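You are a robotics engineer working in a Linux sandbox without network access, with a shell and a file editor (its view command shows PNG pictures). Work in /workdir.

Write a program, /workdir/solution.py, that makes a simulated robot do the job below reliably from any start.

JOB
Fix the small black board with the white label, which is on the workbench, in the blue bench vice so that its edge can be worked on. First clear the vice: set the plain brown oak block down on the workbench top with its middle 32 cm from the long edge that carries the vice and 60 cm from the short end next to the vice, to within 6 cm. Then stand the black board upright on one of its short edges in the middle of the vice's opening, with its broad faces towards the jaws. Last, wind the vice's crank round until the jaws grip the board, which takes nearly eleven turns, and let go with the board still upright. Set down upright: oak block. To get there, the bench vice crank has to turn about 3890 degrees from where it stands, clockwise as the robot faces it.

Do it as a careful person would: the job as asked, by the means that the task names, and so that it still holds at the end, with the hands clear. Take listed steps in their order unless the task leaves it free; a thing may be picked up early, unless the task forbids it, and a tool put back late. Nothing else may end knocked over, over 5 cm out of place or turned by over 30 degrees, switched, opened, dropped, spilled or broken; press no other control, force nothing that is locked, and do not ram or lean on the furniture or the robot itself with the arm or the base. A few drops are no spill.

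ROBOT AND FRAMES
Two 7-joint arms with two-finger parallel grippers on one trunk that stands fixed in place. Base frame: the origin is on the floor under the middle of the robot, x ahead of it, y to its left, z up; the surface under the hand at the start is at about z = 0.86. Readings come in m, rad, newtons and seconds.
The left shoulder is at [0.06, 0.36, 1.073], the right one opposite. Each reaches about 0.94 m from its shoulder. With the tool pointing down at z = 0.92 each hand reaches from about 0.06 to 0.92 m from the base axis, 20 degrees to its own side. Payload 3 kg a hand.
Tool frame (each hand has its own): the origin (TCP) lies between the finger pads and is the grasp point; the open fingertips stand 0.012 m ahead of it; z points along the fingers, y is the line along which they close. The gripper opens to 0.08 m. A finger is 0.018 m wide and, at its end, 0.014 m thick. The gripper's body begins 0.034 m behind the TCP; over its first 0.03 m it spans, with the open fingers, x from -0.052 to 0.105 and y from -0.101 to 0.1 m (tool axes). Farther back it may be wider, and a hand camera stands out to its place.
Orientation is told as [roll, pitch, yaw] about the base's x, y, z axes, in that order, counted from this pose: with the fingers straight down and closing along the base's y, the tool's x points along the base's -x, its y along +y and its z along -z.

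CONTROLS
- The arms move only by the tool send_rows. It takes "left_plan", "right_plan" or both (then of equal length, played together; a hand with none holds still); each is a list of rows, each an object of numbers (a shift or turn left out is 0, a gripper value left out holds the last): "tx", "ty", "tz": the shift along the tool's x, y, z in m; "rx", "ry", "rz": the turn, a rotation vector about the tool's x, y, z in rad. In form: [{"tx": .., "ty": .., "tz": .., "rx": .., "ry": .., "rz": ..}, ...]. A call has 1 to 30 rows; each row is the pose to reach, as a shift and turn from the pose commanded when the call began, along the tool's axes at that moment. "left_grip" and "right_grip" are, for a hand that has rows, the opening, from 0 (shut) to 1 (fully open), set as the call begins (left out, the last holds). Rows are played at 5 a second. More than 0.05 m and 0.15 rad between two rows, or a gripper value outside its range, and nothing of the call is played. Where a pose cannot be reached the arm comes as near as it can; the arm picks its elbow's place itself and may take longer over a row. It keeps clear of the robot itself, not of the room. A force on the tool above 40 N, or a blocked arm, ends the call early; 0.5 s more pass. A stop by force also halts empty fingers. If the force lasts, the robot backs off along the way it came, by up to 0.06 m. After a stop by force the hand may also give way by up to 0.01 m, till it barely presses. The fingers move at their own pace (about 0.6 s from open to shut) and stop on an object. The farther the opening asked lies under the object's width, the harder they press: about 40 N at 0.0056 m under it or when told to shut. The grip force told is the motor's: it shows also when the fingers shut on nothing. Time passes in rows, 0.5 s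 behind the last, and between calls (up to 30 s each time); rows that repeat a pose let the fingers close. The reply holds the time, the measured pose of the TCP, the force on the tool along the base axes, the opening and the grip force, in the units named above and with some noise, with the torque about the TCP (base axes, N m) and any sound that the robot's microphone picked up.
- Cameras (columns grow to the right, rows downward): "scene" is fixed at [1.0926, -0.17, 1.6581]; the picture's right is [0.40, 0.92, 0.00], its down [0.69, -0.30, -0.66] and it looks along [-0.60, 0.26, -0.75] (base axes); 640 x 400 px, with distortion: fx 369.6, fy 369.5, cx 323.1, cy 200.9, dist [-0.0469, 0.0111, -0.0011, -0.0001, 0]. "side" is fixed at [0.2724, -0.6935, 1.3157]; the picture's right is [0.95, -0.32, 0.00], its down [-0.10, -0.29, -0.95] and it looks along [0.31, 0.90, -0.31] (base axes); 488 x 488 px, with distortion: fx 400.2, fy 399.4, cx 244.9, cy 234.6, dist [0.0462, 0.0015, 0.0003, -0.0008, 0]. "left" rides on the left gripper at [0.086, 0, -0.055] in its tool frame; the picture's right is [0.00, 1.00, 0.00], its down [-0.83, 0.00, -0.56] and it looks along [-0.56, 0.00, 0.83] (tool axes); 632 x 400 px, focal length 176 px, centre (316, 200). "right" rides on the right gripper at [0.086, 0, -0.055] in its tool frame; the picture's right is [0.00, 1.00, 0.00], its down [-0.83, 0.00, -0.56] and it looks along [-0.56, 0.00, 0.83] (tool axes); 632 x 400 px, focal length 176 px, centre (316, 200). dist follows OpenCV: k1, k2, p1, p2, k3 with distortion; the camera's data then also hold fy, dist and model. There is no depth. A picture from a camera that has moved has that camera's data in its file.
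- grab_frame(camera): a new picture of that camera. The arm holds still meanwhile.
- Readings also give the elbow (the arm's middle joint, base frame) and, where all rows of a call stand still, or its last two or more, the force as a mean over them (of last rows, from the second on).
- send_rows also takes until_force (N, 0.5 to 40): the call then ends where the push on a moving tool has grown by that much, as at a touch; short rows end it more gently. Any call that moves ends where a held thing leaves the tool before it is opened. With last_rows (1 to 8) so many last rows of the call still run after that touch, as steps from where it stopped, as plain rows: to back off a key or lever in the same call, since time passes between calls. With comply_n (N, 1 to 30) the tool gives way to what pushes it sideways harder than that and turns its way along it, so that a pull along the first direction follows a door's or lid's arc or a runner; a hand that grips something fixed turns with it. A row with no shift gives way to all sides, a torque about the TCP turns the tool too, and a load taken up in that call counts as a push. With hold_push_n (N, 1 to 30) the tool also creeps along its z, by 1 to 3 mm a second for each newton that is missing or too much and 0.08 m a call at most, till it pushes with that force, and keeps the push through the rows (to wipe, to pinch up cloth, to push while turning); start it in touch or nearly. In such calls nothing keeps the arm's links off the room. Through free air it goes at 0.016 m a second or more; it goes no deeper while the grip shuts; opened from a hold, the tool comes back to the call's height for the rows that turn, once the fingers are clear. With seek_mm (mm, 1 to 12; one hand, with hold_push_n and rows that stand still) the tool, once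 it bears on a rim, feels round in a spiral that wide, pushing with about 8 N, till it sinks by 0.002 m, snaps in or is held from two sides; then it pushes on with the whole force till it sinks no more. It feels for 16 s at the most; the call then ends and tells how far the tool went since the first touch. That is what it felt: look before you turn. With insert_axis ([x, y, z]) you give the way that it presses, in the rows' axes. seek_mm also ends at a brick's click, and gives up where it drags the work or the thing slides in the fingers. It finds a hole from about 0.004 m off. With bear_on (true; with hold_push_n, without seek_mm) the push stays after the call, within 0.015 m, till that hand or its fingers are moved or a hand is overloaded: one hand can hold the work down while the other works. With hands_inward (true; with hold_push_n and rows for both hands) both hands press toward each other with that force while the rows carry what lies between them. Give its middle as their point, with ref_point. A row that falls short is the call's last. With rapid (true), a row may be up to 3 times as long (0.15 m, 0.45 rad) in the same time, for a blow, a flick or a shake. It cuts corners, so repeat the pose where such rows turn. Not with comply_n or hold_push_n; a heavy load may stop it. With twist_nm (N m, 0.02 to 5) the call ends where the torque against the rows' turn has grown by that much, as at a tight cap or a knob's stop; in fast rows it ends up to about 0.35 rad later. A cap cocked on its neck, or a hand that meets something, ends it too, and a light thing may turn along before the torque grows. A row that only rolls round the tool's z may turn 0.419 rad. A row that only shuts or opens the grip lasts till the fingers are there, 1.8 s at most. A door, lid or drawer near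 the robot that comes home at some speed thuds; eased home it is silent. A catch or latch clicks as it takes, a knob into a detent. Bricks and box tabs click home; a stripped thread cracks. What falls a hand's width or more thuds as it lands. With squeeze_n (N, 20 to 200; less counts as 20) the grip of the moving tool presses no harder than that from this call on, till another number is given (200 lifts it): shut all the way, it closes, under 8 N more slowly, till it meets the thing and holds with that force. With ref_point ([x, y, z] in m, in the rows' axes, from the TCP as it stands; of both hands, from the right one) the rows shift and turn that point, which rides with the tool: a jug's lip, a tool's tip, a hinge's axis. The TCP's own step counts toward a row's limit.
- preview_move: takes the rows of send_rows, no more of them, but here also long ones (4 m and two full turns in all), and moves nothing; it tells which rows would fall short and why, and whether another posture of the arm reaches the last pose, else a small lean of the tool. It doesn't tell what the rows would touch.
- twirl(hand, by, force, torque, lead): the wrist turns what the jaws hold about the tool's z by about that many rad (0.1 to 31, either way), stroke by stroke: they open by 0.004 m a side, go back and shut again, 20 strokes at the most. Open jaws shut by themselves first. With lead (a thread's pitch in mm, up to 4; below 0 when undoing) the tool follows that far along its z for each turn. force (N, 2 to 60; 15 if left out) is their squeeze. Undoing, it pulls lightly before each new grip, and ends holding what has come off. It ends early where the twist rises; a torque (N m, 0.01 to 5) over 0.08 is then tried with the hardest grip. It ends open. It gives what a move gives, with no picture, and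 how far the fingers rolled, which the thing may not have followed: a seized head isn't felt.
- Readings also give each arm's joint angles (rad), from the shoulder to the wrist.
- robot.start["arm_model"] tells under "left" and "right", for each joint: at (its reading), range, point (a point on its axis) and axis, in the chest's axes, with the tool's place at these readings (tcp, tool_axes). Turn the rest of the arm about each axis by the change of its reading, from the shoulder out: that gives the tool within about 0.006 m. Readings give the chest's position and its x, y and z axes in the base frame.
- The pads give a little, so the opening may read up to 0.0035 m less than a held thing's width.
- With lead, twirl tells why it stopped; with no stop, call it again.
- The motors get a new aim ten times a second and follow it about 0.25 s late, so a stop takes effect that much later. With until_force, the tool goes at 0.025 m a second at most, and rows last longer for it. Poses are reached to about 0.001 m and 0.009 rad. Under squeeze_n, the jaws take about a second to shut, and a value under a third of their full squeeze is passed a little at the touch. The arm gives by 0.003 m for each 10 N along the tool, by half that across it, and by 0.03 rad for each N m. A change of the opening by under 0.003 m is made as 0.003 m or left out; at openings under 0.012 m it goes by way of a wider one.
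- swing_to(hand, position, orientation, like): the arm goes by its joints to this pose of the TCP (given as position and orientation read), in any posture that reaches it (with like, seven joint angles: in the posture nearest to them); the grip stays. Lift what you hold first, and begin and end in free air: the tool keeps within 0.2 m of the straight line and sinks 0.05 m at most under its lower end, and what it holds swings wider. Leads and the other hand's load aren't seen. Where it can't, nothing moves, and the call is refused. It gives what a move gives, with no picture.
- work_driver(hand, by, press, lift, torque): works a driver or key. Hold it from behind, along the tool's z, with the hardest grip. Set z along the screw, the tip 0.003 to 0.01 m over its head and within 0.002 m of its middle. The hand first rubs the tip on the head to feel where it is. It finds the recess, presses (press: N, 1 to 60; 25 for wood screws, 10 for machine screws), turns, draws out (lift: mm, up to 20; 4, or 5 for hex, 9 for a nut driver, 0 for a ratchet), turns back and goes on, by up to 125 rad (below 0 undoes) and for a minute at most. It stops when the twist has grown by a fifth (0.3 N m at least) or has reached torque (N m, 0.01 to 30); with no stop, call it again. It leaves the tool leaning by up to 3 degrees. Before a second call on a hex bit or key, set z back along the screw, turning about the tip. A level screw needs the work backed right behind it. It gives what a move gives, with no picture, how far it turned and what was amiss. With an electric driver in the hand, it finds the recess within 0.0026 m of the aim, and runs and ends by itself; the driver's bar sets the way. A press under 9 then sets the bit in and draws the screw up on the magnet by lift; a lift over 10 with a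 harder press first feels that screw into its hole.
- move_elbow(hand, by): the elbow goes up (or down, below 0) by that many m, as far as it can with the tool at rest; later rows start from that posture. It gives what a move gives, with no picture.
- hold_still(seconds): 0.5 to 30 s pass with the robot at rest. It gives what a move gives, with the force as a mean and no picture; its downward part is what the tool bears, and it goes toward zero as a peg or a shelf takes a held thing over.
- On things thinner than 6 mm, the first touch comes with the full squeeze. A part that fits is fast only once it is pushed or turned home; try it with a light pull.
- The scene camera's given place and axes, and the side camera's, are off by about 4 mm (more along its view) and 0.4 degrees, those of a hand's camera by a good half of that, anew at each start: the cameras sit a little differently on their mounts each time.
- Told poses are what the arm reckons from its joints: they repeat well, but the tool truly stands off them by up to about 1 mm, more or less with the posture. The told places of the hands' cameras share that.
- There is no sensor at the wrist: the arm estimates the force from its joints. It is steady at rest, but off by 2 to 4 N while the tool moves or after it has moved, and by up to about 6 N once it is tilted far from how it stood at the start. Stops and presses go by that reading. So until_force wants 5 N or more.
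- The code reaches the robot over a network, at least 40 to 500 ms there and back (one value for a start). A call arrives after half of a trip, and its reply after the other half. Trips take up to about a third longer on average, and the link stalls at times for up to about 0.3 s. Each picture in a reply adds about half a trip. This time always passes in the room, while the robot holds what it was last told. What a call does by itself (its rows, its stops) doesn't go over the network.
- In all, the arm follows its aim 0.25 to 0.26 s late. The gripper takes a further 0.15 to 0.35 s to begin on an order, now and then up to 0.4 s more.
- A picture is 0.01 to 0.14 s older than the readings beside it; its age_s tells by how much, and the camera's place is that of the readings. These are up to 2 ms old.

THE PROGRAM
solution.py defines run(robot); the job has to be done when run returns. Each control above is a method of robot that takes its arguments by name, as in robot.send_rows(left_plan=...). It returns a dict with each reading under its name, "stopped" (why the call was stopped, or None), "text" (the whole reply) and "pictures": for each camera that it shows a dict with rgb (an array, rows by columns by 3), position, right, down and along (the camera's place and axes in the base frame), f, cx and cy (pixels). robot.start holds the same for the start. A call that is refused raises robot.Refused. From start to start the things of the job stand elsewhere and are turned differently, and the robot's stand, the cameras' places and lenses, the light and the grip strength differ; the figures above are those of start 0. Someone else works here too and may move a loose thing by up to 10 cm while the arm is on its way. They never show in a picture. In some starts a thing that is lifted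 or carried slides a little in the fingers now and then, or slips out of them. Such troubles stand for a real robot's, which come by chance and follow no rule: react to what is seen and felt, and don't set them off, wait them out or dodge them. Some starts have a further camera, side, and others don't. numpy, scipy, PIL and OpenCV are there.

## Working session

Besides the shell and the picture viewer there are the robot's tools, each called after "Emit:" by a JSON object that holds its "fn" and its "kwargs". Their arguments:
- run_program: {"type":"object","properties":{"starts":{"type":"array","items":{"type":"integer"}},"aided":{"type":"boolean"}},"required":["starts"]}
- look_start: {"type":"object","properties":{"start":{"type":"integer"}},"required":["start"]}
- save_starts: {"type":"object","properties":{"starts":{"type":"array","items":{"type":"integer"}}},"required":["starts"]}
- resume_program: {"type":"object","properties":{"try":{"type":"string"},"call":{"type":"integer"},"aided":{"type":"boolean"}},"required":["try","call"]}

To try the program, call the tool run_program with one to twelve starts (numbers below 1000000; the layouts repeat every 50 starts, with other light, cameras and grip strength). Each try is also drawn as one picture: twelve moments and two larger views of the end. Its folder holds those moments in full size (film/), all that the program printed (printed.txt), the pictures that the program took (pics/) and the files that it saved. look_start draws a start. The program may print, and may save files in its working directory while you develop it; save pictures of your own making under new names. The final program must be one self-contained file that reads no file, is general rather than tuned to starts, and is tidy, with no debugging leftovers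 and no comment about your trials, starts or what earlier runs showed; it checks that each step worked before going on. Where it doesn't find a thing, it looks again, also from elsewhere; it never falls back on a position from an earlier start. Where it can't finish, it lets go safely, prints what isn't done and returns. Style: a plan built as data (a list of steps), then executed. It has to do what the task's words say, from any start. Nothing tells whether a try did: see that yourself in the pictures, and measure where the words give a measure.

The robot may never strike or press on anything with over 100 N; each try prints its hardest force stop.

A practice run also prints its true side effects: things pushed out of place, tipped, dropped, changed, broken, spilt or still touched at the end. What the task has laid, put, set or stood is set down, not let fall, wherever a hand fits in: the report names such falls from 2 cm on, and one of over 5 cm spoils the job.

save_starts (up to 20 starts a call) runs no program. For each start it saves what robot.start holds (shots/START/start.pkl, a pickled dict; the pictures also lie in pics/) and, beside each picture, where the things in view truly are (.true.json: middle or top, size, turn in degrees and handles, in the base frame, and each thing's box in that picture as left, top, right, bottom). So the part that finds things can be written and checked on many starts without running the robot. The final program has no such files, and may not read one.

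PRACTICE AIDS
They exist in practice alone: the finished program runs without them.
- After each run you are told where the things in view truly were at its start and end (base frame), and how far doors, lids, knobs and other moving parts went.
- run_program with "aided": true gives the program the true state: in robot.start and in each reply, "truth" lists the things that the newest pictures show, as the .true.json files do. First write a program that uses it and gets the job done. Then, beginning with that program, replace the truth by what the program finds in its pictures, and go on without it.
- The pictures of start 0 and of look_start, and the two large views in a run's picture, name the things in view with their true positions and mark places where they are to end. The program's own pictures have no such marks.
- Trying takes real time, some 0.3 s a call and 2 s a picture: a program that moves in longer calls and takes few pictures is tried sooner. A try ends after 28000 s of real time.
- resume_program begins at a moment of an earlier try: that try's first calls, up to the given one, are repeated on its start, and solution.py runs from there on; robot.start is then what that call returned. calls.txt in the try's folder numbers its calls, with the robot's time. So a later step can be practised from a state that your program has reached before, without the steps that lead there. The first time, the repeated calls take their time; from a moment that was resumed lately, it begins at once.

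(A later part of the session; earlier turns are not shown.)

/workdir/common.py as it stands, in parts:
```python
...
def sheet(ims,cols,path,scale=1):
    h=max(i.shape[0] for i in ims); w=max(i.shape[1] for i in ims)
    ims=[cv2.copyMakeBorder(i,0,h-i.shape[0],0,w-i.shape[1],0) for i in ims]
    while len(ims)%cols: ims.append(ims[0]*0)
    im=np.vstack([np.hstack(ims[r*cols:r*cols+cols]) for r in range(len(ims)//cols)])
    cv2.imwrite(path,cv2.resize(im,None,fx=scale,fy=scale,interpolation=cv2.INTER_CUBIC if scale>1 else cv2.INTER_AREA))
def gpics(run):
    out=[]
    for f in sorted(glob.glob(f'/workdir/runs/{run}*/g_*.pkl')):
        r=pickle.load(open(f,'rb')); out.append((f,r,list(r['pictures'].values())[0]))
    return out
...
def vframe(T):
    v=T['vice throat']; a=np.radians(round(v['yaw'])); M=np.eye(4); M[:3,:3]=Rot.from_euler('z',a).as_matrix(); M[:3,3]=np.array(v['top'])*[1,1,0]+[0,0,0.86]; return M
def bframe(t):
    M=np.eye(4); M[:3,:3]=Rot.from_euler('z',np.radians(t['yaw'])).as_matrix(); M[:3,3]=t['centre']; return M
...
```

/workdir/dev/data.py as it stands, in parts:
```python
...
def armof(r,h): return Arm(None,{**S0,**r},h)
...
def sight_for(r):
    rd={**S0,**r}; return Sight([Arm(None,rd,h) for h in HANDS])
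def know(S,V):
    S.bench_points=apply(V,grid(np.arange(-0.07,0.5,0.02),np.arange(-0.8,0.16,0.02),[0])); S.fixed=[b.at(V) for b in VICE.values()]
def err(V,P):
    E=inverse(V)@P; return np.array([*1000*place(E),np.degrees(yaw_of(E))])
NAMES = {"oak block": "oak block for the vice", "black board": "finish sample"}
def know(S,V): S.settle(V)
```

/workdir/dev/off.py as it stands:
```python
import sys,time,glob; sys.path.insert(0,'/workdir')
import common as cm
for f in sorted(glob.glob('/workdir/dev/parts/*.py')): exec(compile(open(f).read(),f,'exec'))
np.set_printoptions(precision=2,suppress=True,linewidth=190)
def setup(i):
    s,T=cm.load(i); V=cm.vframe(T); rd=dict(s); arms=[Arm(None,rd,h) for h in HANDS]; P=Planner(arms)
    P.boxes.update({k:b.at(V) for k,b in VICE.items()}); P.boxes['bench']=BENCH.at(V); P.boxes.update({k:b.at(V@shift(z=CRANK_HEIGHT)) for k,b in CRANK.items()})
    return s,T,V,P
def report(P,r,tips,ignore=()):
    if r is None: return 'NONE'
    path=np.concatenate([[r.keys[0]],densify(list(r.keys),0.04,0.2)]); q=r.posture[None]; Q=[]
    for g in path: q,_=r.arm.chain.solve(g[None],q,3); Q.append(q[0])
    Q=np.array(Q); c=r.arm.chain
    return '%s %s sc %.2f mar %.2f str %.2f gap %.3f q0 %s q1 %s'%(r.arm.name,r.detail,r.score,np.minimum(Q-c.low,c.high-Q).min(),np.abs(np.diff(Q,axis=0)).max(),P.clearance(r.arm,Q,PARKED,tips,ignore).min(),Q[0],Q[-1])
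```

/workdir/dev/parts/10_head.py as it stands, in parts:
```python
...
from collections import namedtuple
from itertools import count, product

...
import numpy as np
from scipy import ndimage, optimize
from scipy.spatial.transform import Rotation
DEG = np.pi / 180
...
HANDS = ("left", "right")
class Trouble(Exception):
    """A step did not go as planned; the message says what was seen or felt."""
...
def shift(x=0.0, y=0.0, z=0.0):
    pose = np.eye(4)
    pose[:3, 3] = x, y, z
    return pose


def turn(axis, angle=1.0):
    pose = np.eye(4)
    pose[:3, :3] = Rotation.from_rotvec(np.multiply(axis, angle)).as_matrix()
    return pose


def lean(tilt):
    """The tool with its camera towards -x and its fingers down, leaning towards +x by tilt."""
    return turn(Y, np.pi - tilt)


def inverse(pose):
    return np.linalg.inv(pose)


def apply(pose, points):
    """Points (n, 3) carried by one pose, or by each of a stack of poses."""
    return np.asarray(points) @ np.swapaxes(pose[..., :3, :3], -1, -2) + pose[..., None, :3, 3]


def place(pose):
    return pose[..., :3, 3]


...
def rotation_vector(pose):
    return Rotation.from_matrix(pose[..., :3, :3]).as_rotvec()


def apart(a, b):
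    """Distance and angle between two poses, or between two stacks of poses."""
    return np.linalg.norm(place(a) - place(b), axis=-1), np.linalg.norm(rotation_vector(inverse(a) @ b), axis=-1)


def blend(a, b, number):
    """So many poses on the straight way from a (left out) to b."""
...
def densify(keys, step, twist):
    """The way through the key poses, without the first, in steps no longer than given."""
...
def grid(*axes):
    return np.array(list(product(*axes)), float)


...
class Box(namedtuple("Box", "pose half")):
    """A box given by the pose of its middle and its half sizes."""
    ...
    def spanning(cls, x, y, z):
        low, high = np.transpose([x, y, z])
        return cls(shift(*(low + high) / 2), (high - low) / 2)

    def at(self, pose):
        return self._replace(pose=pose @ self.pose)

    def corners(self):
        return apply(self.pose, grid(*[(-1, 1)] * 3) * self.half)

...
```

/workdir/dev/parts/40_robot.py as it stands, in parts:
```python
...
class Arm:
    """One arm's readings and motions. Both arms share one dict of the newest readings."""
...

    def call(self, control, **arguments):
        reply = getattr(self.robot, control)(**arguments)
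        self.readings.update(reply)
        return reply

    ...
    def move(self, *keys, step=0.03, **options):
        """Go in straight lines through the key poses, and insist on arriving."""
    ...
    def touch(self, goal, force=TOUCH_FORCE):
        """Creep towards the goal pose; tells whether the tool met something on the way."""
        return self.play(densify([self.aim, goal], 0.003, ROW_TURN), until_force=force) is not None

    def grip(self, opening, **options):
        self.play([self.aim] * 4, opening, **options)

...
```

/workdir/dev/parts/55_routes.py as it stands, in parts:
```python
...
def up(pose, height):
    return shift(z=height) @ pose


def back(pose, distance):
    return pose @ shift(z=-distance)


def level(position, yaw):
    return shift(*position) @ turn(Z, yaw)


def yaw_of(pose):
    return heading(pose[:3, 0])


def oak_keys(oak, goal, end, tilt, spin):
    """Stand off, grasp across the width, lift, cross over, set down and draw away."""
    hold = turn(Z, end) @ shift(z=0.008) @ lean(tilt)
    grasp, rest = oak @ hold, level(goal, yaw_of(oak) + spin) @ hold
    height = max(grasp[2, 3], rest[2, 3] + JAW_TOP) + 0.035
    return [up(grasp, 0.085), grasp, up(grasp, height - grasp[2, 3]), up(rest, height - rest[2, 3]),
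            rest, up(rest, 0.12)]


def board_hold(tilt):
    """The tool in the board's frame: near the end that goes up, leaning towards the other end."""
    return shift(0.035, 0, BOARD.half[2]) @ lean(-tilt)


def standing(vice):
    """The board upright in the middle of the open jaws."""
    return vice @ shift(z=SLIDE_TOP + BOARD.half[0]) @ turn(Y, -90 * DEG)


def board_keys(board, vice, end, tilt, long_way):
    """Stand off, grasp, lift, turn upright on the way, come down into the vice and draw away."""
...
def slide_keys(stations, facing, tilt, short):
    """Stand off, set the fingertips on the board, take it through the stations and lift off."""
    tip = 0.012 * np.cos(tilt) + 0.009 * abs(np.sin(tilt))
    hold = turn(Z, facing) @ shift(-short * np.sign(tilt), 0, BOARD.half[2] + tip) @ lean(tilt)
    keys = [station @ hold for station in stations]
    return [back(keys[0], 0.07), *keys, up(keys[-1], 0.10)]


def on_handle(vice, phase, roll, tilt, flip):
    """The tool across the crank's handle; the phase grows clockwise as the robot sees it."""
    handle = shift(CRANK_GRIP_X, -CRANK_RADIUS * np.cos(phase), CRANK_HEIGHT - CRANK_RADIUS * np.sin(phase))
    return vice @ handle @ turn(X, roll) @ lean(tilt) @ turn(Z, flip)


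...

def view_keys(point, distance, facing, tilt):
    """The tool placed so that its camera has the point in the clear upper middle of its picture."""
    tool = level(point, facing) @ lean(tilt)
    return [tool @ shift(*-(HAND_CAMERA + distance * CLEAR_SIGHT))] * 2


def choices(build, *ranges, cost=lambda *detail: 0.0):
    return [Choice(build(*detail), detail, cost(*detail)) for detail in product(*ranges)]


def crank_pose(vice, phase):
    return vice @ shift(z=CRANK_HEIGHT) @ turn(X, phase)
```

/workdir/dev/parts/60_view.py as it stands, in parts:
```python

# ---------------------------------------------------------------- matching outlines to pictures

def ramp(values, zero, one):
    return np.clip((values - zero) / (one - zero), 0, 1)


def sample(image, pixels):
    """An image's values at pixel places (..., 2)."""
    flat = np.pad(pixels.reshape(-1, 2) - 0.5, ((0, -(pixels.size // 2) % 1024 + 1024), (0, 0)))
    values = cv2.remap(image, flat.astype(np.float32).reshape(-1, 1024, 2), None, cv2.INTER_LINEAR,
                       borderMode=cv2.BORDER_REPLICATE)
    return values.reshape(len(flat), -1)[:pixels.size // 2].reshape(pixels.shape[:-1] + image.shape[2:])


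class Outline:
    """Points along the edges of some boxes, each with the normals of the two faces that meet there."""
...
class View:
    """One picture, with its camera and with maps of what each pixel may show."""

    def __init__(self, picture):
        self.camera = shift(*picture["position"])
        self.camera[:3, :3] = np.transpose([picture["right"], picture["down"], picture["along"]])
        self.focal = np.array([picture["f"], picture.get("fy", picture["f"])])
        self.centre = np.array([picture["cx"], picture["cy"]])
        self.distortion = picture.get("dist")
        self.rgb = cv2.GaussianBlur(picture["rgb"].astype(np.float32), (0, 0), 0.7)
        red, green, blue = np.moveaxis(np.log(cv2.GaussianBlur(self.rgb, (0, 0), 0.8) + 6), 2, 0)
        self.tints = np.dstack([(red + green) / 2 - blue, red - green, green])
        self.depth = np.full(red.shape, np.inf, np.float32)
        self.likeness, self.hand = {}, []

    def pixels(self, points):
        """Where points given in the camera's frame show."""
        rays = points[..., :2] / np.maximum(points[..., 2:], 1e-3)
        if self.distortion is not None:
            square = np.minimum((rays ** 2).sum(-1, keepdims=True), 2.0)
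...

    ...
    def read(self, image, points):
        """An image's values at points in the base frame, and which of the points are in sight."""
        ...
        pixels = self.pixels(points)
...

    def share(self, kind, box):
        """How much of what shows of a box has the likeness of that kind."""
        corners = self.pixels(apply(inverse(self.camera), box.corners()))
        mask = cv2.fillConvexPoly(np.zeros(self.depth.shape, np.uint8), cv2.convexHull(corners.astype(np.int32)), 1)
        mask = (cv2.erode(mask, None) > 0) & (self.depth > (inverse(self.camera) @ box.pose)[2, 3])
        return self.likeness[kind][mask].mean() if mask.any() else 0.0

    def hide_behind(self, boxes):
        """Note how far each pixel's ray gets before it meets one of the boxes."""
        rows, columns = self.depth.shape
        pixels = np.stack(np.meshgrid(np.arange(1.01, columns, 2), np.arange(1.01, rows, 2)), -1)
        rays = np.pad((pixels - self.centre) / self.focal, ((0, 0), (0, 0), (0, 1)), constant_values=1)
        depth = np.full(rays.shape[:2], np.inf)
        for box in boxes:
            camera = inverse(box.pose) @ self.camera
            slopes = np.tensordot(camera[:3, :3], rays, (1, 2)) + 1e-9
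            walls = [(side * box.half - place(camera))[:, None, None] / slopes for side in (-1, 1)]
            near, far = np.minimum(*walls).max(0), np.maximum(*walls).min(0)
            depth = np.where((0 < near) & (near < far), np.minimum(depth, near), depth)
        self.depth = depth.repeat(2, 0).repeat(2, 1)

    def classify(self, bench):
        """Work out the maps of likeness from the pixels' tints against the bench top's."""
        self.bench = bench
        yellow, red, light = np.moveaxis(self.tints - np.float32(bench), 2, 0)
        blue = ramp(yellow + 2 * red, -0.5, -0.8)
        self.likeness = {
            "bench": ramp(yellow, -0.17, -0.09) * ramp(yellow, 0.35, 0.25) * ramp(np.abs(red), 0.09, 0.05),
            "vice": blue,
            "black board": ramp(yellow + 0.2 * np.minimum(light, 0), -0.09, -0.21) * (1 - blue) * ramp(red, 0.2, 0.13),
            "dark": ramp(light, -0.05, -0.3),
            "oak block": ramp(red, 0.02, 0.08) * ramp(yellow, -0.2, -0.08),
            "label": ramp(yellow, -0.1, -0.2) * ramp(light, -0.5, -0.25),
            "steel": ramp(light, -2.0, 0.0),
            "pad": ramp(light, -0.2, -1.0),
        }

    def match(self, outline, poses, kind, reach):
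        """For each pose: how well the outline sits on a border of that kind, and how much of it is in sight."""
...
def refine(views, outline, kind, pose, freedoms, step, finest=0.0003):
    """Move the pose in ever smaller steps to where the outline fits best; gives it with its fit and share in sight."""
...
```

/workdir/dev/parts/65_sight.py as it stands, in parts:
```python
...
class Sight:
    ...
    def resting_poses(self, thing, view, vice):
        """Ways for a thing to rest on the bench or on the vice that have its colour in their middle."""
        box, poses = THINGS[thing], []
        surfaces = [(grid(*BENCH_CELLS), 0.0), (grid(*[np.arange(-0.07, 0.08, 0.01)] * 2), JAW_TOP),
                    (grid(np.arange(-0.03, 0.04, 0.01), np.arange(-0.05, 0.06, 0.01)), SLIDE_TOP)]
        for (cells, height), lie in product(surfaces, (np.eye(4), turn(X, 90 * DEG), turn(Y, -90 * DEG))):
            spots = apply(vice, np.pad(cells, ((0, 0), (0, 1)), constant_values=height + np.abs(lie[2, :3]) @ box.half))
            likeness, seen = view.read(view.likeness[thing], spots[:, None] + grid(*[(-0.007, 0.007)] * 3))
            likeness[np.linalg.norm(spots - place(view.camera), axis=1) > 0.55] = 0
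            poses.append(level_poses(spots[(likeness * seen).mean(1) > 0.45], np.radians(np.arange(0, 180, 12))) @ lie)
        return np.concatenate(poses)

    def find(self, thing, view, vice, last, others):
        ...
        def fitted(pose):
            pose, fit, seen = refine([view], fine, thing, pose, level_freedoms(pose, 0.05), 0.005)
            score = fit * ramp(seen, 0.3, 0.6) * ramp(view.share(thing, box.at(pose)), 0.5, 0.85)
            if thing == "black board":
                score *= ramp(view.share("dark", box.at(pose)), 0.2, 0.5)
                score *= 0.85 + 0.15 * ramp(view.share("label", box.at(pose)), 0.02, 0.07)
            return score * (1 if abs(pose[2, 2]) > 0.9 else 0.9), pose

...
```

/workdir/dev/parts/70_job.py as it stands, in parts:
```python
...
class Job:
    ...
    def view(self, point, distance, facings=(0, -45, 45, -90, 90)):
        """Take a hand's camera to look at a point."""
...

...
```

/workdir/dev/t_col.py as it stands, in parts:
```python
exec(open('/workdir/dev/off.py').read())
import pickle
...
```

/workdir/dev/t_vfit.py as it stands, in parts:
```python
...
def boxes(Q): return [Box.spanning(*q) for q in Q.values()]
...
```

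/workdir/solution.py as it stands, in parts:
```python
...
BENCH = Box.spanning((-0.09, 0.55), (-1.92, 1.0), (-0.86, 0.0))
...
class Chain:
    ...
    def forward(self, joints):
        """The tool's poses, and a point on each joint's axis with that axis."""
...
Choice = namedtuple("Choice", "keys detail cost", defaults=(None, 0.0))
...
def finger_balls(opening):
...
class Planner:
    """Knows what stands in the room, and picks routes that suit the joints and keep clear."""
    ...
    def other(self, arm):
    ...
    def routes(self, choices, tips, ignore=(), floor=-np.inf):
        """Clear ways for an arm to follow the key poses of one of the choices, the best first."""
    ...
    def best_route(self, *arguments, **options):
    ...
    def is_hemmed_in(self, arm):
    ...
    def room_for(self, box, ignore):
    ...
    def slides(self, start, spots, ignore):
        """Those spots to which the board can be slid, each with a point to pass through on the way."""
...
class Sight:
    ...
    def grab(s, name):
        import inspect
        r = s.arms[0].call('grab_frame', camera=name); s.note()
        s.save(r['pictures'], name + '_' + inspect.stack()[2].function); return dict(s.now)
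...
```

View /workdir/v/a.png

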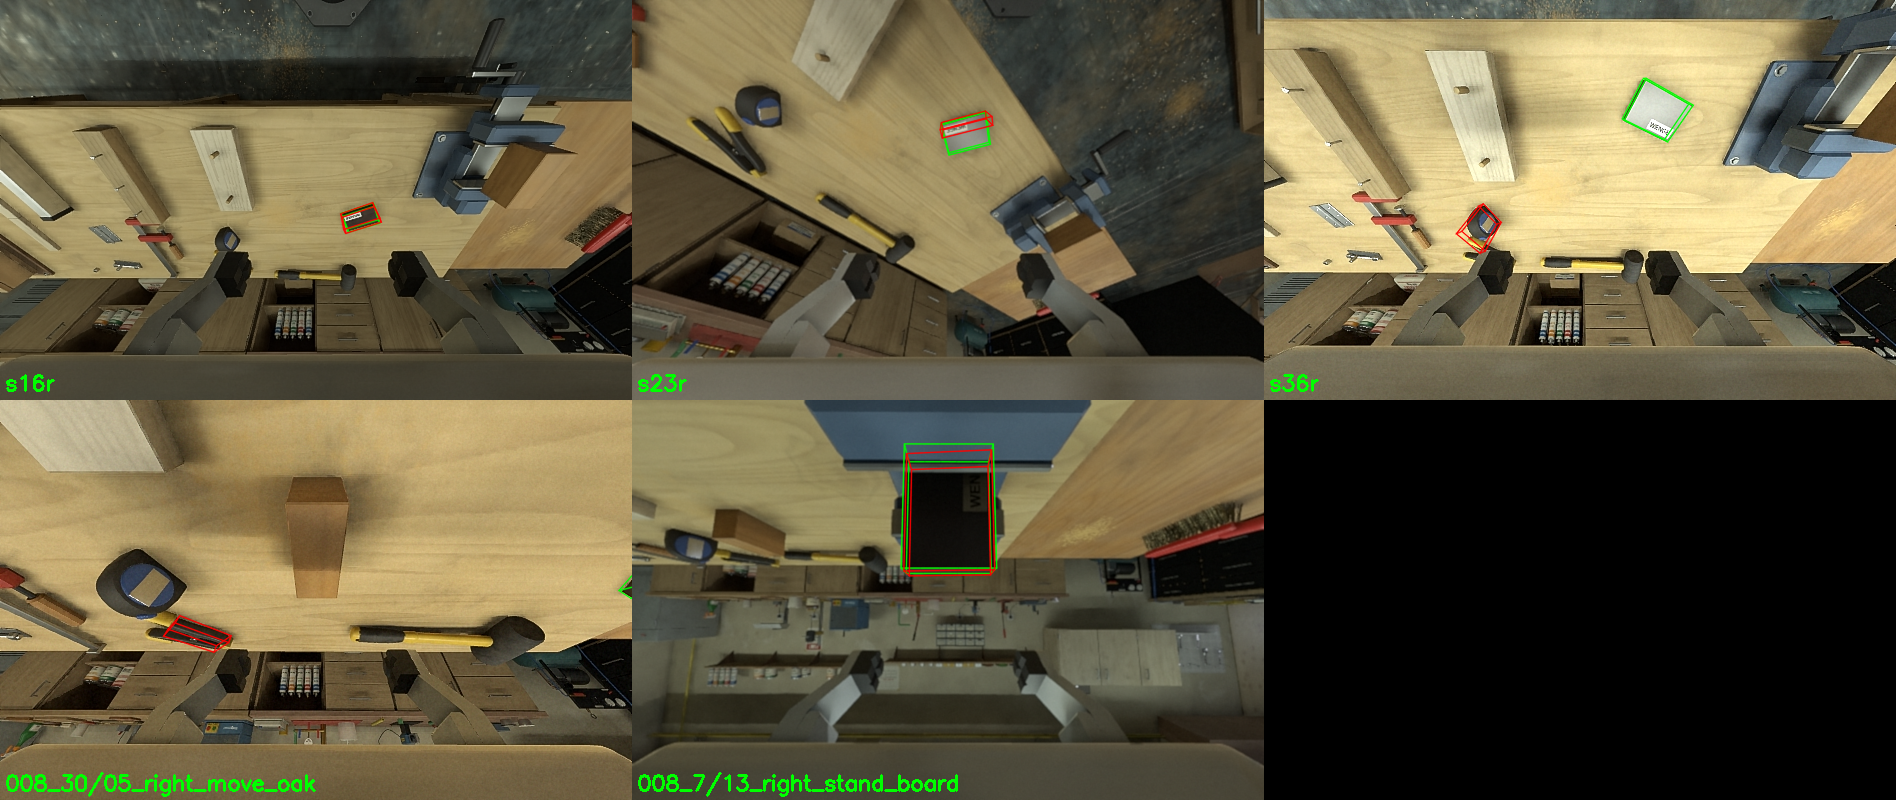

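```bash
cd /workdir && python - <<'E'
p='/workdir/dev/parts/65_sight.py'; s=open(p).read()
s=s.replace('''                score *= ramp(view.share("dark", box.at(pose)), 0.2, 0.5)
''','')
s=s.replace('''            likeness[np.linalg.norm(spots - place(view.camera), axis=1) > 0.55] = 0
''','''            distances = np.linalg.norm(spots - place(view.camera), axis=1)
            likeness[(distances > 0.55) | (view.camera[2, 3] - spots[:, 2] < 0.55 * distances)] = 0
''')
open(p,'w').write(s)
p='/workdir/dev/parts/60_view.py'; s=open(p).read()
s=s.replace('''            "dark": ramp(light, -0.05, -0.3),
''','')
open(p,'w').write(s)
E
sed -i '/v.facing/d' dev/t_map.py
export OMP_NUM_THREADS=1 OPENBLAS_NUM_THREADS=1; (python dev/t_find.py "black board" s 008 > /tmp/a.txt 2>&1 & python dev/t_find.py "oak block" - 008 > /tmp/b.txt 2>&1; wait); tail -30 /tmp/a.txt;  tail -24 /tmp/b.txt; tail -22 runs/007_start2/printed.txt | cut -c1-260 | sed 's/ q \[[^]]*\]//'
```

```text
s16r d 0.56 seen 1.00 [  1.05 -27.49  27.     1.66] near 0.00 far 0.47 0.4s
008_0/04_right_confirm d 0.47 seen 1.00 None near 0.00 far 0.00 0.3s
008_0/13_right_stand_board d 0.16 seen 0.70 None near 0.44 far 0.33 0.3s
008_7/04_right_confirm d 0.51 seen 1.00 None near 0.00 far 0.32 0.2s
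008_7/05_right_move_oak d 0.39 seen 1.00 None near 0.00 far 0.36 0.3s
008_7/13_right_stand_board d 0.16 seen 0.70 None near 0.42 far 0.28 0.2s
85 fits [0.45 0.6  0.75 0.85] rivals [0.36 0.51 0.62]
0 0.22 36 rms [0.75 0.98 0.87 0.48] max [2.2  3.11 3.51 1.3 ]
0.22 0.45 21 rms [1.57 1.04 0.   0.65] max [4.09 2.08 0.   1.88]
0.45 2 28 rms [1.69 2.49 0.   0.9 ] max [4.78 4.87 0.   3.04]
008_0/06_left_confirm d 0.27 seen 0.79 None near 0.00 far 0.00 0.3s
008_0/07_left_slide_board d 0.32 seen 0.68 None near 0.00 far 0.00 0.0s
31 fits [0.56 0.62 0.67 0.78] rivals [0.38 0.56 0.56]
0 0.22 24 rms [2.11 0.69 0.   0.34] max [5.39 1.44 0.   0.74]
0.22 0.45 6 rms [1.09 1.11 0.   0.47] max [1.61 2.13 0.   0.94]
0.45 2 1 rms [2.62 1.57 0.   0.5 ] max [2.62 1.57 0.   0.5 ]
shut t 530 ph 3795 3794.7 F(x,r,t) [0.6   0.928 0.373] d [ 0.2   -0.212  0.039] w 0.0194 30.7 [0.621, 0.22, 0.98] 90 179.0 None
turn t 531 ph 3810 3809.6 F(x,r,t) [ 2.3    1.715 -2.029] d [ 0.2   -0.119 -0.162] w 0.0194 30.4 [0.621, 0.22, 0.98] 90 180.0 None
open t 533 ph 3810 3809.6 F(x,r,t) [0.1   1.343 0.726] d [-0.9   -0.288  0.744] w 0.0343 0.2 [0.621, 0.22, 0.98] 90 180.0 None
shut t 534 ph 3810 3809.6 F(x,r,t) [0.3   1.183 1.049] d [-0.6   -0.288  0.744] w 0.0201 30.2 [0.621, 0.22, 0.98] 90 179.0 None
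turn t 535 ph 3825 3824.3 F(x,r,t) [-2.9    0.636 -3.748] d [-0.7   -0.209  0.212] w 0.0201 30.1 [0.622, 0.22, 0.98] 90 180.0 None
open t 537 ph 3825 3824.3 F(x,r,t) [-0.2    0.212  0.354] d [-0.9    0.074  0.495] w 0.034 0.1 [0.622, 0.22, 0.98] 90 180.0 None
shut t 538 ph 3825 3824.2 F(x,r,t) [0.2   0.071 1.061] d [0.3   0.074 0.354] w 0.0194 29.8 [0.622, 0.22, 0.98] 90 179.0 None
turn t 539 ph 3840 3839.3 F(x,r,t) [ 0.9   -0.395 -3.115] d [ 0.2   -0.046  0.436] w 0.0194 30.0 [0.622, 0.22, 0.98] 90 180.0 None
open t 541 ph 3840 3839.4 F(x,r,t) [-0.7    1.339  0.08 ] d [-0.1    0.697  0.749] w 0.0343 0.1 [0.622, 0.22, 0.98] 90 180.0 None
shut t 542 ph 3840 3839.3 F(x,r,t) [-0.5    1.239  0.254] d [-0.1    0.611  0.699] w 0.0201 29.9 [0.622, 0.22, 0.98] 90 179.0 None
turn t 543 ph 3855 3853.7 F(x,r,t) [ 2.     0.465 -5.984] d [-0.1    0.233 -0.541] w 0.0201 30.2 [0.622, 0.22, 0.98] 90 179.0 None
open t 546 ph 3855 3853.8 F(x,r,t) [-0.3    0.026 -0.097] d [-0.4    0.29   0.406] w 0.034 0.0 [0.622, 0.22, 0.98] 90 108.0 None
shut t 547 ph 3855 3853.9 F(x,r,t) [ 0.5    2.732 -0.924] d [-0.1    0.851  0.246] w 0.0194 30.2 [0.622, 0.22, 0.98] 90 112.0 None
turn t 548 ph 3870 3865.9 F(x,r,t) [  2.    1.6 -13.7] d [-0.3  0.9 -3.4] w 0.0197 30.5 [0.622, 0.22, 0.98] 90 92.0 None
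open t 551 ph 3870 3865.9 F(x,r,t) [ 0.1  1.4 -0.6] d [-0.5  0.9 -0.2] w 0.0337 0.0 [0.622, 0.22, 0.98] 90 89.0 None
shut t 552 ph 3870 3865.9 F(x,r,t) [ 1.3  3.7 -6.6] d [-0.3  2.9 -1.8] w 0.0197 30.6 [0.622, 0.22, 0.98] 90 91.0 None
turn t 553 ph 3885 3869.0 F(x,r,t) [  5.3    -0.698 -34.288] d [ -1.3     3.844 -12.643] w 0.0194 29.9 [0.622, 0.22, 0.98] 90 91.0 None
open t 556 ph 3885 3868.9 F(x,r,t) [-0.6   10.262 -9.997] d [-0.6    5.497 -3.769] w 0.0364 6.0 [0.622, 0.22, 0.98] 90 90.0 None
shut t 557 ph 3885 3868.9 F(x,r,t) [  2.1   16.94 -28.35] d [ -0.5    10.242 -11.562] w 0.0177 30.0 [0.622, 0.22, 0.98] 90 90.0 None
turn t 558 ph 3900 3868.6 F(x,r,t) [ 0.4    0.939 -0.773] d [0. 0. 0.] w 0.0 21.8 [0.622, 0.22, 0.98] 90 32.0 None
open t 560 ph 3900 3868.6 F(x,r,t) [-0.3    3.344 -1.007] d [-0.1    1.553 -0.666] w 0.0343 0.6 [0.622, 0.22, 0.98] 90 82.0 None
end t 561 ph 3900 3868.6 F(x,r,t) [ 0.9    0.679 -0.623] d [ 0.015 -0.08   0.727] w 0.034 0.0 [0.622, 0.22, 0.98] 90 85.0 None
```

```bash
cd /workdir && cat > dev/parts/20_model.py <<'E'
# ---------------------------------------------------------------- the job's figures

OAK_FROM_EDGE, OAK_FROM_END, OAK_TOLERANCE = 0.32, 0.60, 0.045
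WIND_ANGLE, TIGHTENING_FORCE = 3890 * DEG, 23.0
MOST_ATTEMPTS = 12

# ---------------------------------------------------------------- the things

BENCH_HEIGHT, BENCH_DEPTH, CLUTTER_HEIGHT = 0.86, 0.62, 0.06
BOARD = Box(np.eye(4), np.array([0.050, 0.035, 0.008]))
OAK = Box(np.eye(4), np.array([0.050, 0.0225, 0.030]))
THINGS = {"oak block": OAK, "black board": BOARD}
OAK_BOXES = ("oak block", "oak's place")

VICE = {
    "foot": Box.spanning((-0.040, 0.135), (-0.079, 0.079), (0.0, 0.012)),
    "body": Box.spanning((-0.021, 0.129), (-0.034, 0.034), (0.012, 0.064)),
    "fixed jaw": Box.spanning((0.046, 0.072), (-0.058, 0.058), (0.069, 0.120)),
    "fixed liner": Box.spanning((0.0405, 0.046), (-0.058, 0.058), (0.080, 0.120)),
    "anvil": Box.spanning((0.074, 0.120), (-0.028, 0.028), (0.065, 0.105)),
    "moving jaw": Box.spanning((-0.073, -0.045), (-0.057, 0.057), (0.074, 0.120)),
    "moving liner": Box.spanning((-0.045, -0.0405), (-0.058, 0.058), (0.080, 0.120)),
    "nut": Box.spanning((-0.078, -0.045), (-0.031, 0.031), (0.020, 0.070)),
    "slide": Box.spanning((-0.112, 0.041), (-0.024, 0.024), (0.055, 0.070)),
    "end plate": Box.spanning((-0.128, -0.112), (-0.029, 0.029), (0.014, 0.072)),
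}
BLUE_PARTS = ("foot", "fixed jaw", "anvil", "moving jaw", "end plate")
MOVING_PARTS = ("moving jaw", "moving liner", "nut")
SUPPORTS = ("bench", "slide", "body")
SLIDE_TOP, JAW_TOP, SCREW_LEAD = 0.070, 0.120, 0.006

# The crank's frame lies on the screw's axis, under the middle of the open jaws, and turns with it.
CRANK_HEIGHT, CRANK_RADIUS, CRANK_GRIP_X, HANDLE_WIDTH = 0.040, 0.070, -0.191, 0.020
CRANK = {
    "crank bar": Box.spanning((-0.151, -0.143), (-0.078, 0.010), (-0.008, 0.008)),
    "crank handle": Box.spanning((-0.214, -0.153), (-0.079, -0.061), (-0.009, 0.009)),
}
CRANK_SWEEP = Box.spanning((-0.156, -0.131), (-0.082, 0.082), (-0.042, 0.122))

# Places on the bench, counted from its long edge and from its short end.
SEARCH_PLACES = [(0.29, 0.43), (0.32, 0.18), (0.29, 0.65), (0.10, 0.48), (0.07, 0.10)]
SLIDE_PLACES = grid(np.arange(0.11, 0.45, 0.045), np.arange(0.08, 0.64, 0.05))

# ---------------------------------------------------------------- the robot

FULL_OPENING, SLIDE_OPENING, CRANK_OPENING = 0.08, 0.032, 0.036
ROWS_PER_CALL, ROW_TURN, TOUCH_FORCE = 24, 0.13, 6.0
AMPLE_GAP, LEAST_GAP = 0.03, 0.006
HOME = np.array([0.0, -0.3, 0.0, 2.1, 0.0, 1.3, 0.0])
PARKED = np.array([-1.1, -0.3, 0.0, 2.1, 0.0, 1.3, -0.8])
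PEDESTAL = Box.spanning((-0.20, 0.17), (-0.50, 0.50), (0.0, 0.745))
BASE_BALLS, INNER_BALLS = 5, 10

# In the tool's frame: the camera and a line of sight clear of the fingers, the hand's body, the
# open pads, and balls (x, y, z, radius) that cover the hand, its camera and the last link.
HAND_CAMERA, CLEAR_SIGHT = np.array([0.086, 0, -0.055]), np.array([-0.407, 0, 0.914])
PALM = Box.spanning((-0.05, 0.03), (-0.11, 0.11), (-0.10, -0.034))
PADS = [Box.spanning(x, sorted(np.multiply(side, y)), z) for side in (-1, 1)
        for x, y, z in (((-0.009, 0.0075), (0.040, 0.0497), (-0.0046, 0.0109)),
                        ((-0.0025, 0.0035), (0.0377, 0.040), (0.001, 0.008)))]
HAND_BALLS = np.array(
    [(0, y, z, r) for y in (-0.08, -0.04, 0, 0.04, 0.08) for z, r in ((-0.056, 0.026), (-0.098, 0.032))]
    + [(-0.036, y, -0.064, 0.023) for y in (-0.012, 0.012)]
    + [(0.094, y, -0.068, 0.021) for y in (-0.010, 0.010)]
    + [(0.055, 0, -0.086, 0.014), (0, 0, -0.145, 0.05), (0, 0, -0.2, 0.052), (0, 0, -0.245, 0.05)]
    + [(0, y, -0.128, 0.034) for y in (-0.065, 0.065)])

# How well an outline has to fit a picture, and what its hidden part counts for.
SURE_FIT, FAIR_FIT, HIDDEN_FIT = 0.65, 0.5, 0.3


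E
cat > dev/parts/65_sight.py <<'E'


def level_freedoms(pose, radius):
    """Sliding and turning on a level surface, in the axes of a pose."""
    x, y, z = pose[:3, :3]
    return np.array([[*x, 0, 0, 0], [*y, 0, 0, 0], [0, 0, 0, *z / radius]])


def level_poses(positions, yaws):
    poses = np.repeat([[turn(Z, yaw)] for yaw in yaws], len(positions), 1)
    poses[..., :3, 3] = positions
    return poses.reshape(-1, 4, 4)


# ---------------------------------------------------------------- finding things

class Bench:
    """The bench top, and which square centimetres of it have something on them."""

    def __init__(self, vice, edge, end):
        self.corner, self.inward = vice @ shift(edge, end), -np.sign(end)
        self.box = Box.spanning((0, BENCH_DEPTH + 0.02), (-2.0, 2.0), (-BENCH_HEIGHT, 0)).at(self.corner)
        axes = np.arange(0.015, BENCH_DEPTH - 0.02, 0.01), np.arange(0.015, 1.0, 0.01)
        self.cells = self.points(grid(*axes)).reshape(len(axes[0]), -1, 3)
        self.suspect, self.taken = np.ones(self.cells.shape[:2], bool), np.zeros(self.cells.shape[:2], bool)
        self.room = np.ones(self.taken.shape)

    def points(self, places, height=0.0):
        """Points over places that are counted from the long edge and the short end."""
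        return apply(self.corner, np.pad(np.multiply(places, (1, self.inward)), ((0, 0), (0, 1)), constant_values=height))

    def update(self, view, known):
        """A cell is taken if the last two pictures of it showed no bench; known boxes are left out."""
        likeness, seen = view.read(view.likeness["bench"], self.cells)
        seen &= view.is_near(self.cells, 0.7)
        self.taken[seen] = (self.suspect & (likeness < 0.5))[seen]
        self.suspect[seen] = likeness[seen] < 0.5
        clutter = self.taken & (np.min([box.distance(self.cells) for box in known], 0) > 0.02)
        clutter = ndimage.binary_opening(clutter, np.ones((2, 2)))
        self.room = 0.01 * ndimage.distance_transform_edt(~clutter) - 0.005 if clutter.any() else np.ones(clutter.shape)

    def distance(self, points):
        """How far points are from the clutter."""
        local = (points - place(self.corner)) @ self.corner[:3, :3]
        index = (local[..., :2] * (1, self.inward) - 0.015) / 0.01
        inside = np.clip(index, 0, np.array(self.room.shape) - 1)
        across = ndimage.map_coordinates(self.room, np.moveaxis(inside, -1, 0), order=1)
        across = np.hypot(np.maximum(across, 0), 0.01 * np.linalg.norm(index - inside, axis=-1))
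        return np.hypot(across, np.maximum(local[..., 2] - CLUTTER_HEIGHT, 0))


class Sight:
    """Takes pictures and finds the vice, the bench's edges and the loose things in them."""

    def __init__(self, arms):
        self.arms = {arm.name: arm for arm in arms}
        self.mounts = {name: [] for name in HANDS}
        self.bench_tints = {}
        self.bench_points = grid(np.arange(0.3, 1.0, 0.02), np.arange(-0.7, 0.7, 0.02), [BENCH_HEIGHT])
        self.vice_boxes = []

    def look(self, camera):
        """A new picture from one camera."""
        return self.admit(camera, self.arms["left"].call("grab_frame", camera=camera)["pictures"][camera])

    def admit(self, camera, picture):
        """Make a picture ready for use."""
        arm = self.arms.get(camera)
        view = View(picture, arm.boxes() if arm else [])
        view.hide_behind(self.vice_boxes)
        tints, seen = view.read(view.tints, self.bench_points)
        if seen.sum() > 300 or camera not in self.bench_tints:
            tints = tints[seen] if seen.sum() > 100 else view.tints[::4, ::4].reshape(-1, 3)
            warm = tints[tints[:, 0] > np.percentile(tints[:, 0], 80) - 0.15]
            self.bench_tints[camera] = np.median(warm[warm[:, 1] <= np.percentile(warm[:, 1], 70)], 0)
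        view.classify(self.bench_tints[camera])
        if arm:
            self.calibrate(arm, view)
        return view

    def calibrate(self, arm, view):
        """Correct a hand camera's told place by where its pictures show the open finger pads."""
        mounts = self.mounts[arm.name]
        if arm.opening > FULL_OPENING - 0.0006:
            view.depth.fill(np.inf)
            pads, fit, _ = refine([view], Outline(PADS, 0.0015), "pad", arm.pose, np.eye(6)[:3], 0.002)
            if fit > FAIR_FIT:
                mounts.append(place(inverse(arm.pose) @ pads))
        if mounts:
            view.camera[:3, 3] -= arm.pose[:3, :3] @ np.median(mounts, 0)
        view.hide_behind(self.vice_boxes)

    def find_vice(self, views):
        """The vice's rough pose, from any pictures that show it, else None."""
        outline = Outline([VICE[name] for name in BLUE_PARTS], 0.025)
        readings = [view.read(view.likeness["vice"], self.bench_points + 0.04 * Z) for view in views]
        blue = sum((likeness - 0.5) * seen for likeness, seen in readings)
        poses = level_poses(self.bench_points[np.argsort(-blue)[:300]], np.radians(np.arange(-90, 91, 15)))
        fits = sum(view.match(outline, poses, "vice", 0.012)[0] for view in views)
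        found = [refine(views, outline, "vice", pose, level_freedoms(pose, 0.1), 0.008, 0.002)
                 for pose in poses[np.argsort(-fits)[:6]]]
        pose, fit, seen = max(found, key=lambda result: result[1] * result[2])
        return pose if fit > 0.22 and seen > 0.3 else None

    @staticmethod
    def measure_vice(view, vice, others):
        """The vice's exact pose, from a picture taken over it. Others are boxes that may hide it."""
        view.hide_behind(others)
        outline = Outline([VICE[name] for name in BLUE_PARTS], 0.006)
        vice, fit, seen = refine([view], outline, "vice", vice, level_freedoms(vice, 0.1), 0.007)
        if fit < 0.2 or seen < 0.5:
            raise Trouble("the vice does not show clearly from close by")
        return vice

    def measure_bench(self, view, vice):
        """The bench, from where its colour ends before the vice and beside it."""
        view.hide_behind(self.vice_boxes)
        beside = np.arange(0.09, 0.17, 0.01)
        edge = view.bench_reach(vice @ turn(Z, np.pi), 0.02, [*beside, *-beside])
        end = min((side * view.bench_reach(vice @ turn(Z, side * 90 * DEG), 0.11, -side * np.arange(-0.06, 0.2, 0.01))
                   for side in (-1, 1)), key=abs)
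        if not np.isfinite([edge, end]).all():
            raise Trouble("the bench's edges do not show")
        bench = Bench(vice, -edge, end)
        self.bench_points = bench.cells.reshape(-1, 3)
        return bench

    @staticmethod
    def crank_phase(views, vice):
        outline, phases = Outline(CRANK.values(), 0.006), np.radians(np.arange(-180, 180, 2))
        poses = np.array([crank_pose(vice, phase) for phase in phases])
        fits = sum(view.match(outline, poses, "steel", reach)[0] for view in views for reach in (0.002, 0.004))
        return phases[ndimage.uniform_filter1d(fits, 3, mode="wrap").argmax()]

    def resting_poses(self, thing, view, vice):
        """Ways for a thing to rest on the bench, on the jaws or between them that have its colour in their middle."""
        steps, poses = np.arange(-0.07, 0.075, 0.01), []
        surfaces = [self.bench_points, apply(vice, grid(steps, steps, [JAW_TOP])),
                    apply(vice, grid(steps[4:-4], steps[2:-2], [SLIDE_TOP]))]
        for surface, lie in product(surfaces, (np.eye(4), turn(X, 90 * DEG), turn(Y, -90 * DEG))):
            spots = surface + Z * (np.abs(lie[2, :3]) @ THINGS[thing].half)
            likeness, seen = view.read(view.likeness[thing], spots[:, None] + grid(*[(-0.007, 0.007)] * 3))
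            likely = ((likeness * seen).mean(1) > 0.45) & view.is_near(spots, 0.55)
            poses.append(level_poses(spots[likely], np.radians(np.arange(0, 180, 12))) @ lie)
        return np.concatenate(poses)

    @staticmethod
    def fit(thing, view, pose):
        """A resting pose made exact, after a score of how sure it is."""
        box = THINGS[thing]
        pose, fit, seen = refine([view], Outline([box], 0.005), thing, pose, level_freedoms(pose, 0.05), 0.005)
        score = fit * ramp(seen, 0.3, 0.6) * ramp(view.share(thing, box.at(pose)), 0.5, 0.85)
        if thing == "black board":
            score *= 0.85 + 0.15 * ramp(view.share("label", box.at(pose)), 0.02, 0.07)
        return score, pose

    def find(self, thing, view, vice, expected, others):
        """A loose thing's pose as this picture shows it, else None. Others are boxes that may hide it."""
        view.hide_behind(self.vice_boxes + others)
        found = [(0.0, None)]
        if expected is not None:
            score, pose = self.fit(thing, view, expected)
            found.append((score + 0.1, pose))
        if found[-1][0] < SURE_FIT + 0.1 and len(poses := self.resting_poses(thing, view, vice)):
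            outline = Outline([THINGS[thing]], 0.02)
            fit, seen = np.hstack([view.match(outline, part, thing, 0.007)
                                   for part in np.array_split(poses, 1 + len(poses) // 5000)])
            rank = fit + HIDDEN_FIT * (1 - seen) - (seen < 0.4)
            for _ in range(8):
                best = poses[rank.argmax()]
                score, pose = self.fit(thing, view, best)
                found.append((score * (1 if best[2, 2] > 0.9 else 0.9), pose))
                rank[(np.linalg.norm(place(poses) - place(best), axis=1) < 0.03) & (poses[:, 2, 3] == best[2, 3])] = -2
        score, pose = max(found, key=lambda result: result[0])
        if score < FAIR_FIT:
            return None
        if expected is not None and apart(pose, expected)[1] > 90 * DEG:
            pose = pose @ turn(pose[2, :3], np.pi)
        return pose

    def held(self, arm, hold):
        """The board's pose in the tool's frame as the hand's camera shows it now, else as it was."""
        view = self.look(arm.name)
        freedoms = np.array([[1, 0, 0, 0, 0, 0], [0, 0, 1, 0, 0, 0], [0, 0, 0, 0, 20, 0]])
        pose, fit, seen = refine([view], Outline([BOARD], 0.004), "held", arm.pose @ hold, freedoms, 0.006)
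        return inverse(arm.pose) @ pose if fit > 0.25 and seen > 0.5 else hold
E
python - <<'E'
p='/workdir/dev/parts/60_view.py'; s=open(p).read()
s=s.replace('''    def __init__(self, picture):
''','''    def __init__(self, picture, hand):
''')
s=s.replace("self.likeness, self.hand = {}, []","self.hand, self.bench, self.likeness = hand, None, {}")
s=s.replace("meets one of the boxes.","meets the hand or one of the boxes.").replace("        for box in boxes:\n            camera","        for box in self.hand + boxes:\n            camera")
s=s.replace('''            "steel": ramp''','''            "held": ramp(yellow + 0.2 * np.minimum(light, 0), -0.09, -0.21) * (1 - blue) * 0.5 + 0.5 * ramp(light, -0.7, -2.0),
            "steel": ramp''')
s=s.replace('''    def share(''','''    def is_near(self, points, most):
        """Which points are within a distance and are looked down on, not grazed."""
        distances = np.linalg.norm(points - place(self.camera), axis=-1)
        return (distances < most) & (self.camera[2, 3] - points[..., 2] > 0.5 * distances)

    def bench_reach(self, frame, first, strip):
        """How far the bench top's colour goes on along a frame's x, judged over a strip of its y."""
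        distances = np.arange(first, 0.5, 0.002)
        tints, seen = self.read(self.tints, apply(frame, grid(distances, strip, [0])).reshape(len(distances), -1, 3))
        shown = seen.sum(1) >= 3
        if not shown.any():
            return np.inf
        yellow, red, _ = np.transpose([np.median(row[mask], 0) - self.bench for row, mask in zip(tints[shown], seen[shown])])
        beyond = ndimage.median_filter((np.abs(red) > 0.045) | (yellow < -0.15), 15, mode="nearest")
        return distances[shown][beyond.argmax()] if beyond.any() and not beyond[0] else np.inf

    def share(''')
open(p,'w').write(s)
p='/workdir/dev/parts/40_robot.py'; s=open(p).read()
s=s.replace('''    def call(self''','''    def boxes(self):
        """Boxes round what the hand's camera sees of the hand."""
        inner, outer = self.opening / 2 - 0.003, self.opening / 2 + 0.022
        fingers = [Box.spanning((-0.013, 0.013), span, (-0.04, 0.013)) for span in ((inner, outer), (-outer, -inner))]
        return [box.at(self.pose) for box in (PALM, *fingers)]

    def call(self''')
open(p,'w').write(s)
p='/workdir/dev/parts/55_routes.py'; s=open(p).read()
a=s.index('def oak_keys'); b=s.index('def board_hold')
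s=s[:a]+'''def oak_keys(oak, vice, goal, end, tilt, spin):
    """Stand off, grasp across the width, lift, carry (low, once clear of the vice), set down and draw away."""
    hold = turn(Z, end) @ shift(z=0.008) @ lean(tilt)
    grasp, rest = oak @ hold, level(goal, yaw_of(oak) + spin) @ hold
    lifted, low = up(grasp, 0.035), up(rest, 0.035)
    way = blend(lifted, low, 20)
    near = np.linalg.norm(place(way) - place(vice), axis=1) < 0.24
    clear = way[min(np.flatnonzero(near).max(initial=0), 11)].copy()
    if near[0]:
        lifted[2, 3] = clear[2, 3] = max(grasp[2, 3] + 0.02, rest[2, 3] + JAW_TOP + 0.02)
    lowered = blend(clear, low, 3)[0]
    lowered[2, 3] = low[2, 3]
    return [up(grasp, 0.085), grasp, lifted, clear, lowered, low, rest, up(rest, 0.12)]


'''+s[b:]
a=s.index('def on_handle'); b=s.index('def view_keys')
s=s[:a]+'''def crank_pose(vice, phase):
    """The crank's frame; the phase grows clockwise as the robot sees it."""
    return vice @ shift(z=CRANK_HEIGHT) @ turn(X, phase)


def on_handle(vice, phase, roll, tilt, flip):
    """The tool across the crank's handle, rolled about the handle by an angle counted like the phase."""
    return crank_pose(vice, phase) @ shift(CRANK_GRIP_X, -CRANK_RADIUS) @ turn(X, roll - phase) @ lean(tilt) @ turn(Z, flip)


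def crank_keys(vice, phase, span, roll, tilt, flip):
    """Stand off, then one turn in strokes; the hand rolls with the handle and back between strokes."""
    keys = [on_handle(vice, phase + (stroke + part) * span, roll + part * span, tilt, flip)
            for stroke in range(round(2 * np.pi / span)) for part in (0, 0.5, 1)]
    return [back(keys[0], 0.06), *keys]


'''+s[b:s.rindex('\n\ndef crank_pose')]
open(p,'w').write(s)
E
cat > dev/parts/70_job.py <<'E'


# ---------------------------------------------------------------- the job

class Job:
    """What is known about the scene, and the actions that the plan is made of."""

    def __init__(self, robot):
        readings = dict(robot.start)
        self.arms = [Arm(robot, readings, name) for name in HANDS]
        self.planner = Planner(self.arms)
        self.sight = Sight(self.arms)
        self.first_views = [self.sight.admit(*item) for item in readings["pictures"].items()]
        self.vice = self.bench = self.oak_goal = self.way_back = None
        self.poses = dict.fromkeys(THINGS)
        self.last_seen = dict.fromkeys(THINGS)
        self.phase = self.wound = 0.0
        self.tight = self.checked = self.parked = False

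    # ------------------------------------------------------------ moving about

    def swing(self, arm, posture, goal=None):
        way = self.planner.way(arm, posture)
        poses = arm.chain.forward(np.array(way))[0]
        if goal is not None:
            poses[-1] = goal
        for posture, pose in zip(way, poses):
            arm.swing(posture, pose)

    def park(self, arm):
        if np.abs(arm.joints - PARKED).max() > 0.25:
            self.swing(arm, PARKED)

    def enter(self, route, opening=FULL_OPENING):
        """Bring the route's arm to its first key pose, with the other arm out of the way."""
        if route is None:
            raise Trouble("no arm has a clear way for this")
        self.park(self.planner.other(route.arm))
        self.swing(route.arm, route.posture, route.keys[0])
        if abs(route.arm.opening - opening) > 0.003:
            route.arm.grip(opening)
        return route.arm

    # ------------------------------------------------------------ looking

    def view(self, point, distance=0.34, facings=(0, -45, 45, -90, 90), slant=-15):
        """Take a hand's camera to look at a point."""
        yaw = yaw_of(self.vice)
        options = choices(lambda facing, tilt: view_keys(point, distance, yaw + facing, tilt),
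                          np.radians(facings), np.radians(slant + np.array([0, 20, 40])),
                          cost=lambda facing, tilt: 0.3 * abs(facing) + 0.5 * abs(tilt - slant * DEG))
        return self.sight.look(self.enter(self.planner.best_route(options, finger_balls(FULL_OPENING))).name)

    def note_vice(self, vice):
        self.vice = vice
        closed = vice @ shift(SCREW_LEAD * self.wound / (2 * np.pi))
        parts = {name: box.at(closed if name in MOVING_PARTS else vice) for name, box in VICE.items()}
        self.sight.vice_boxes = list(parts.values())
        self.planner.boxes.update(parts)
        self.planner.boxes.update({name: box.at(crank_pose(vice, self.phase)) for name, box in CRANK.items()})

    def note(self, thing, pose):
        self.poses[thing] = self.last_seen[thing] = pose
        self.planner.boxes[thing] = THINGS[thing].at(pose)

    def forget(self, thing):
        self.poses[thing] = None
        self.planner.boxes.pop(thing, None)

    def thing_boxes(self, but=None):
        return [THINGS[thing].at(pose) for thing, pose in self.poses.items() if thing != but and pose is not None]

    def sees(self, thing, view):
        """Whether a picture shows a loose thing; if so, its pose and the clutter round it are noted."""
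        pose = self.sight.find(thing, view, self.vice, self.poses[thing], self.thing_boxes(but=thing))
        if pose is not None:
            self.note(thing, pose)
            view.hide_behind(self.sight.vice_boxes + [box.grown(0.005) for box in self.thing_boxes()])
            self.bench.update(view, self.sight.vice_boxes + self.thing_boxes())
        return pose is not None

    def search(self, thing):
        """Look for a loose thing from over its last place, from the sides, then all over the bench."""
        stations = [(point,) for point in self.bench.points(SEARCH_PLACES)]
        if self.last_seen[thing] is not None:
            below = np.array([*place(self.last_seen[thing])[:2], BENCH_HEIGHT + 0.03])
            stations[:0] = [(below, 0.3, (0, -45, 45)), (below, 0.28, (-90, 90, -60, 60), 5)]
        for station in stations:
            with suppress(Trouble):
                if self.sees(thing, self.view(*station)):
                    return
        self.forget(thing)
        raise Trouble(f"the {thing} is nowhere to be seen")

    def spot(self, thing, view):
        if not self.sees(thing, view):
            self.search(thing)

    def confirm(self, thing, arm, within):
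        """Look again from where the arm stands, in case the thing is not where the route has it."""
        expected = self.poses[thing]
        if not self.sees(thing, self.sight.look(arm.name)):
            self.forget(thing)
            raise Trouble(f"the {thing} does not show where it was")
        distance, angle = apart(expected, self.poses[thing])
        if distance > within or angle > 15 * within:
            raise Trouble(f"the {thing} lies {distance * 1000:.0f} mm and {angle / DEG:.0f} degrees from where it was seen")

    # ------------------------------------------------------------ holding things

    def take(self, arm, thing, width):
        """Shut the fingers on a thing; until it is set down and seen again, its pose counts as unknown."""
        arm.grip(0.0)
        self.forget(thing)
        if abs(arm.opening - width) > 0.005:
            raise Trouble(f"the fingers shut to {arm.opening * 1000:.0f} mm instead of on the {thing}")
        self.way_back = arm.aim

    def set_down(self, arm, rest, slack):
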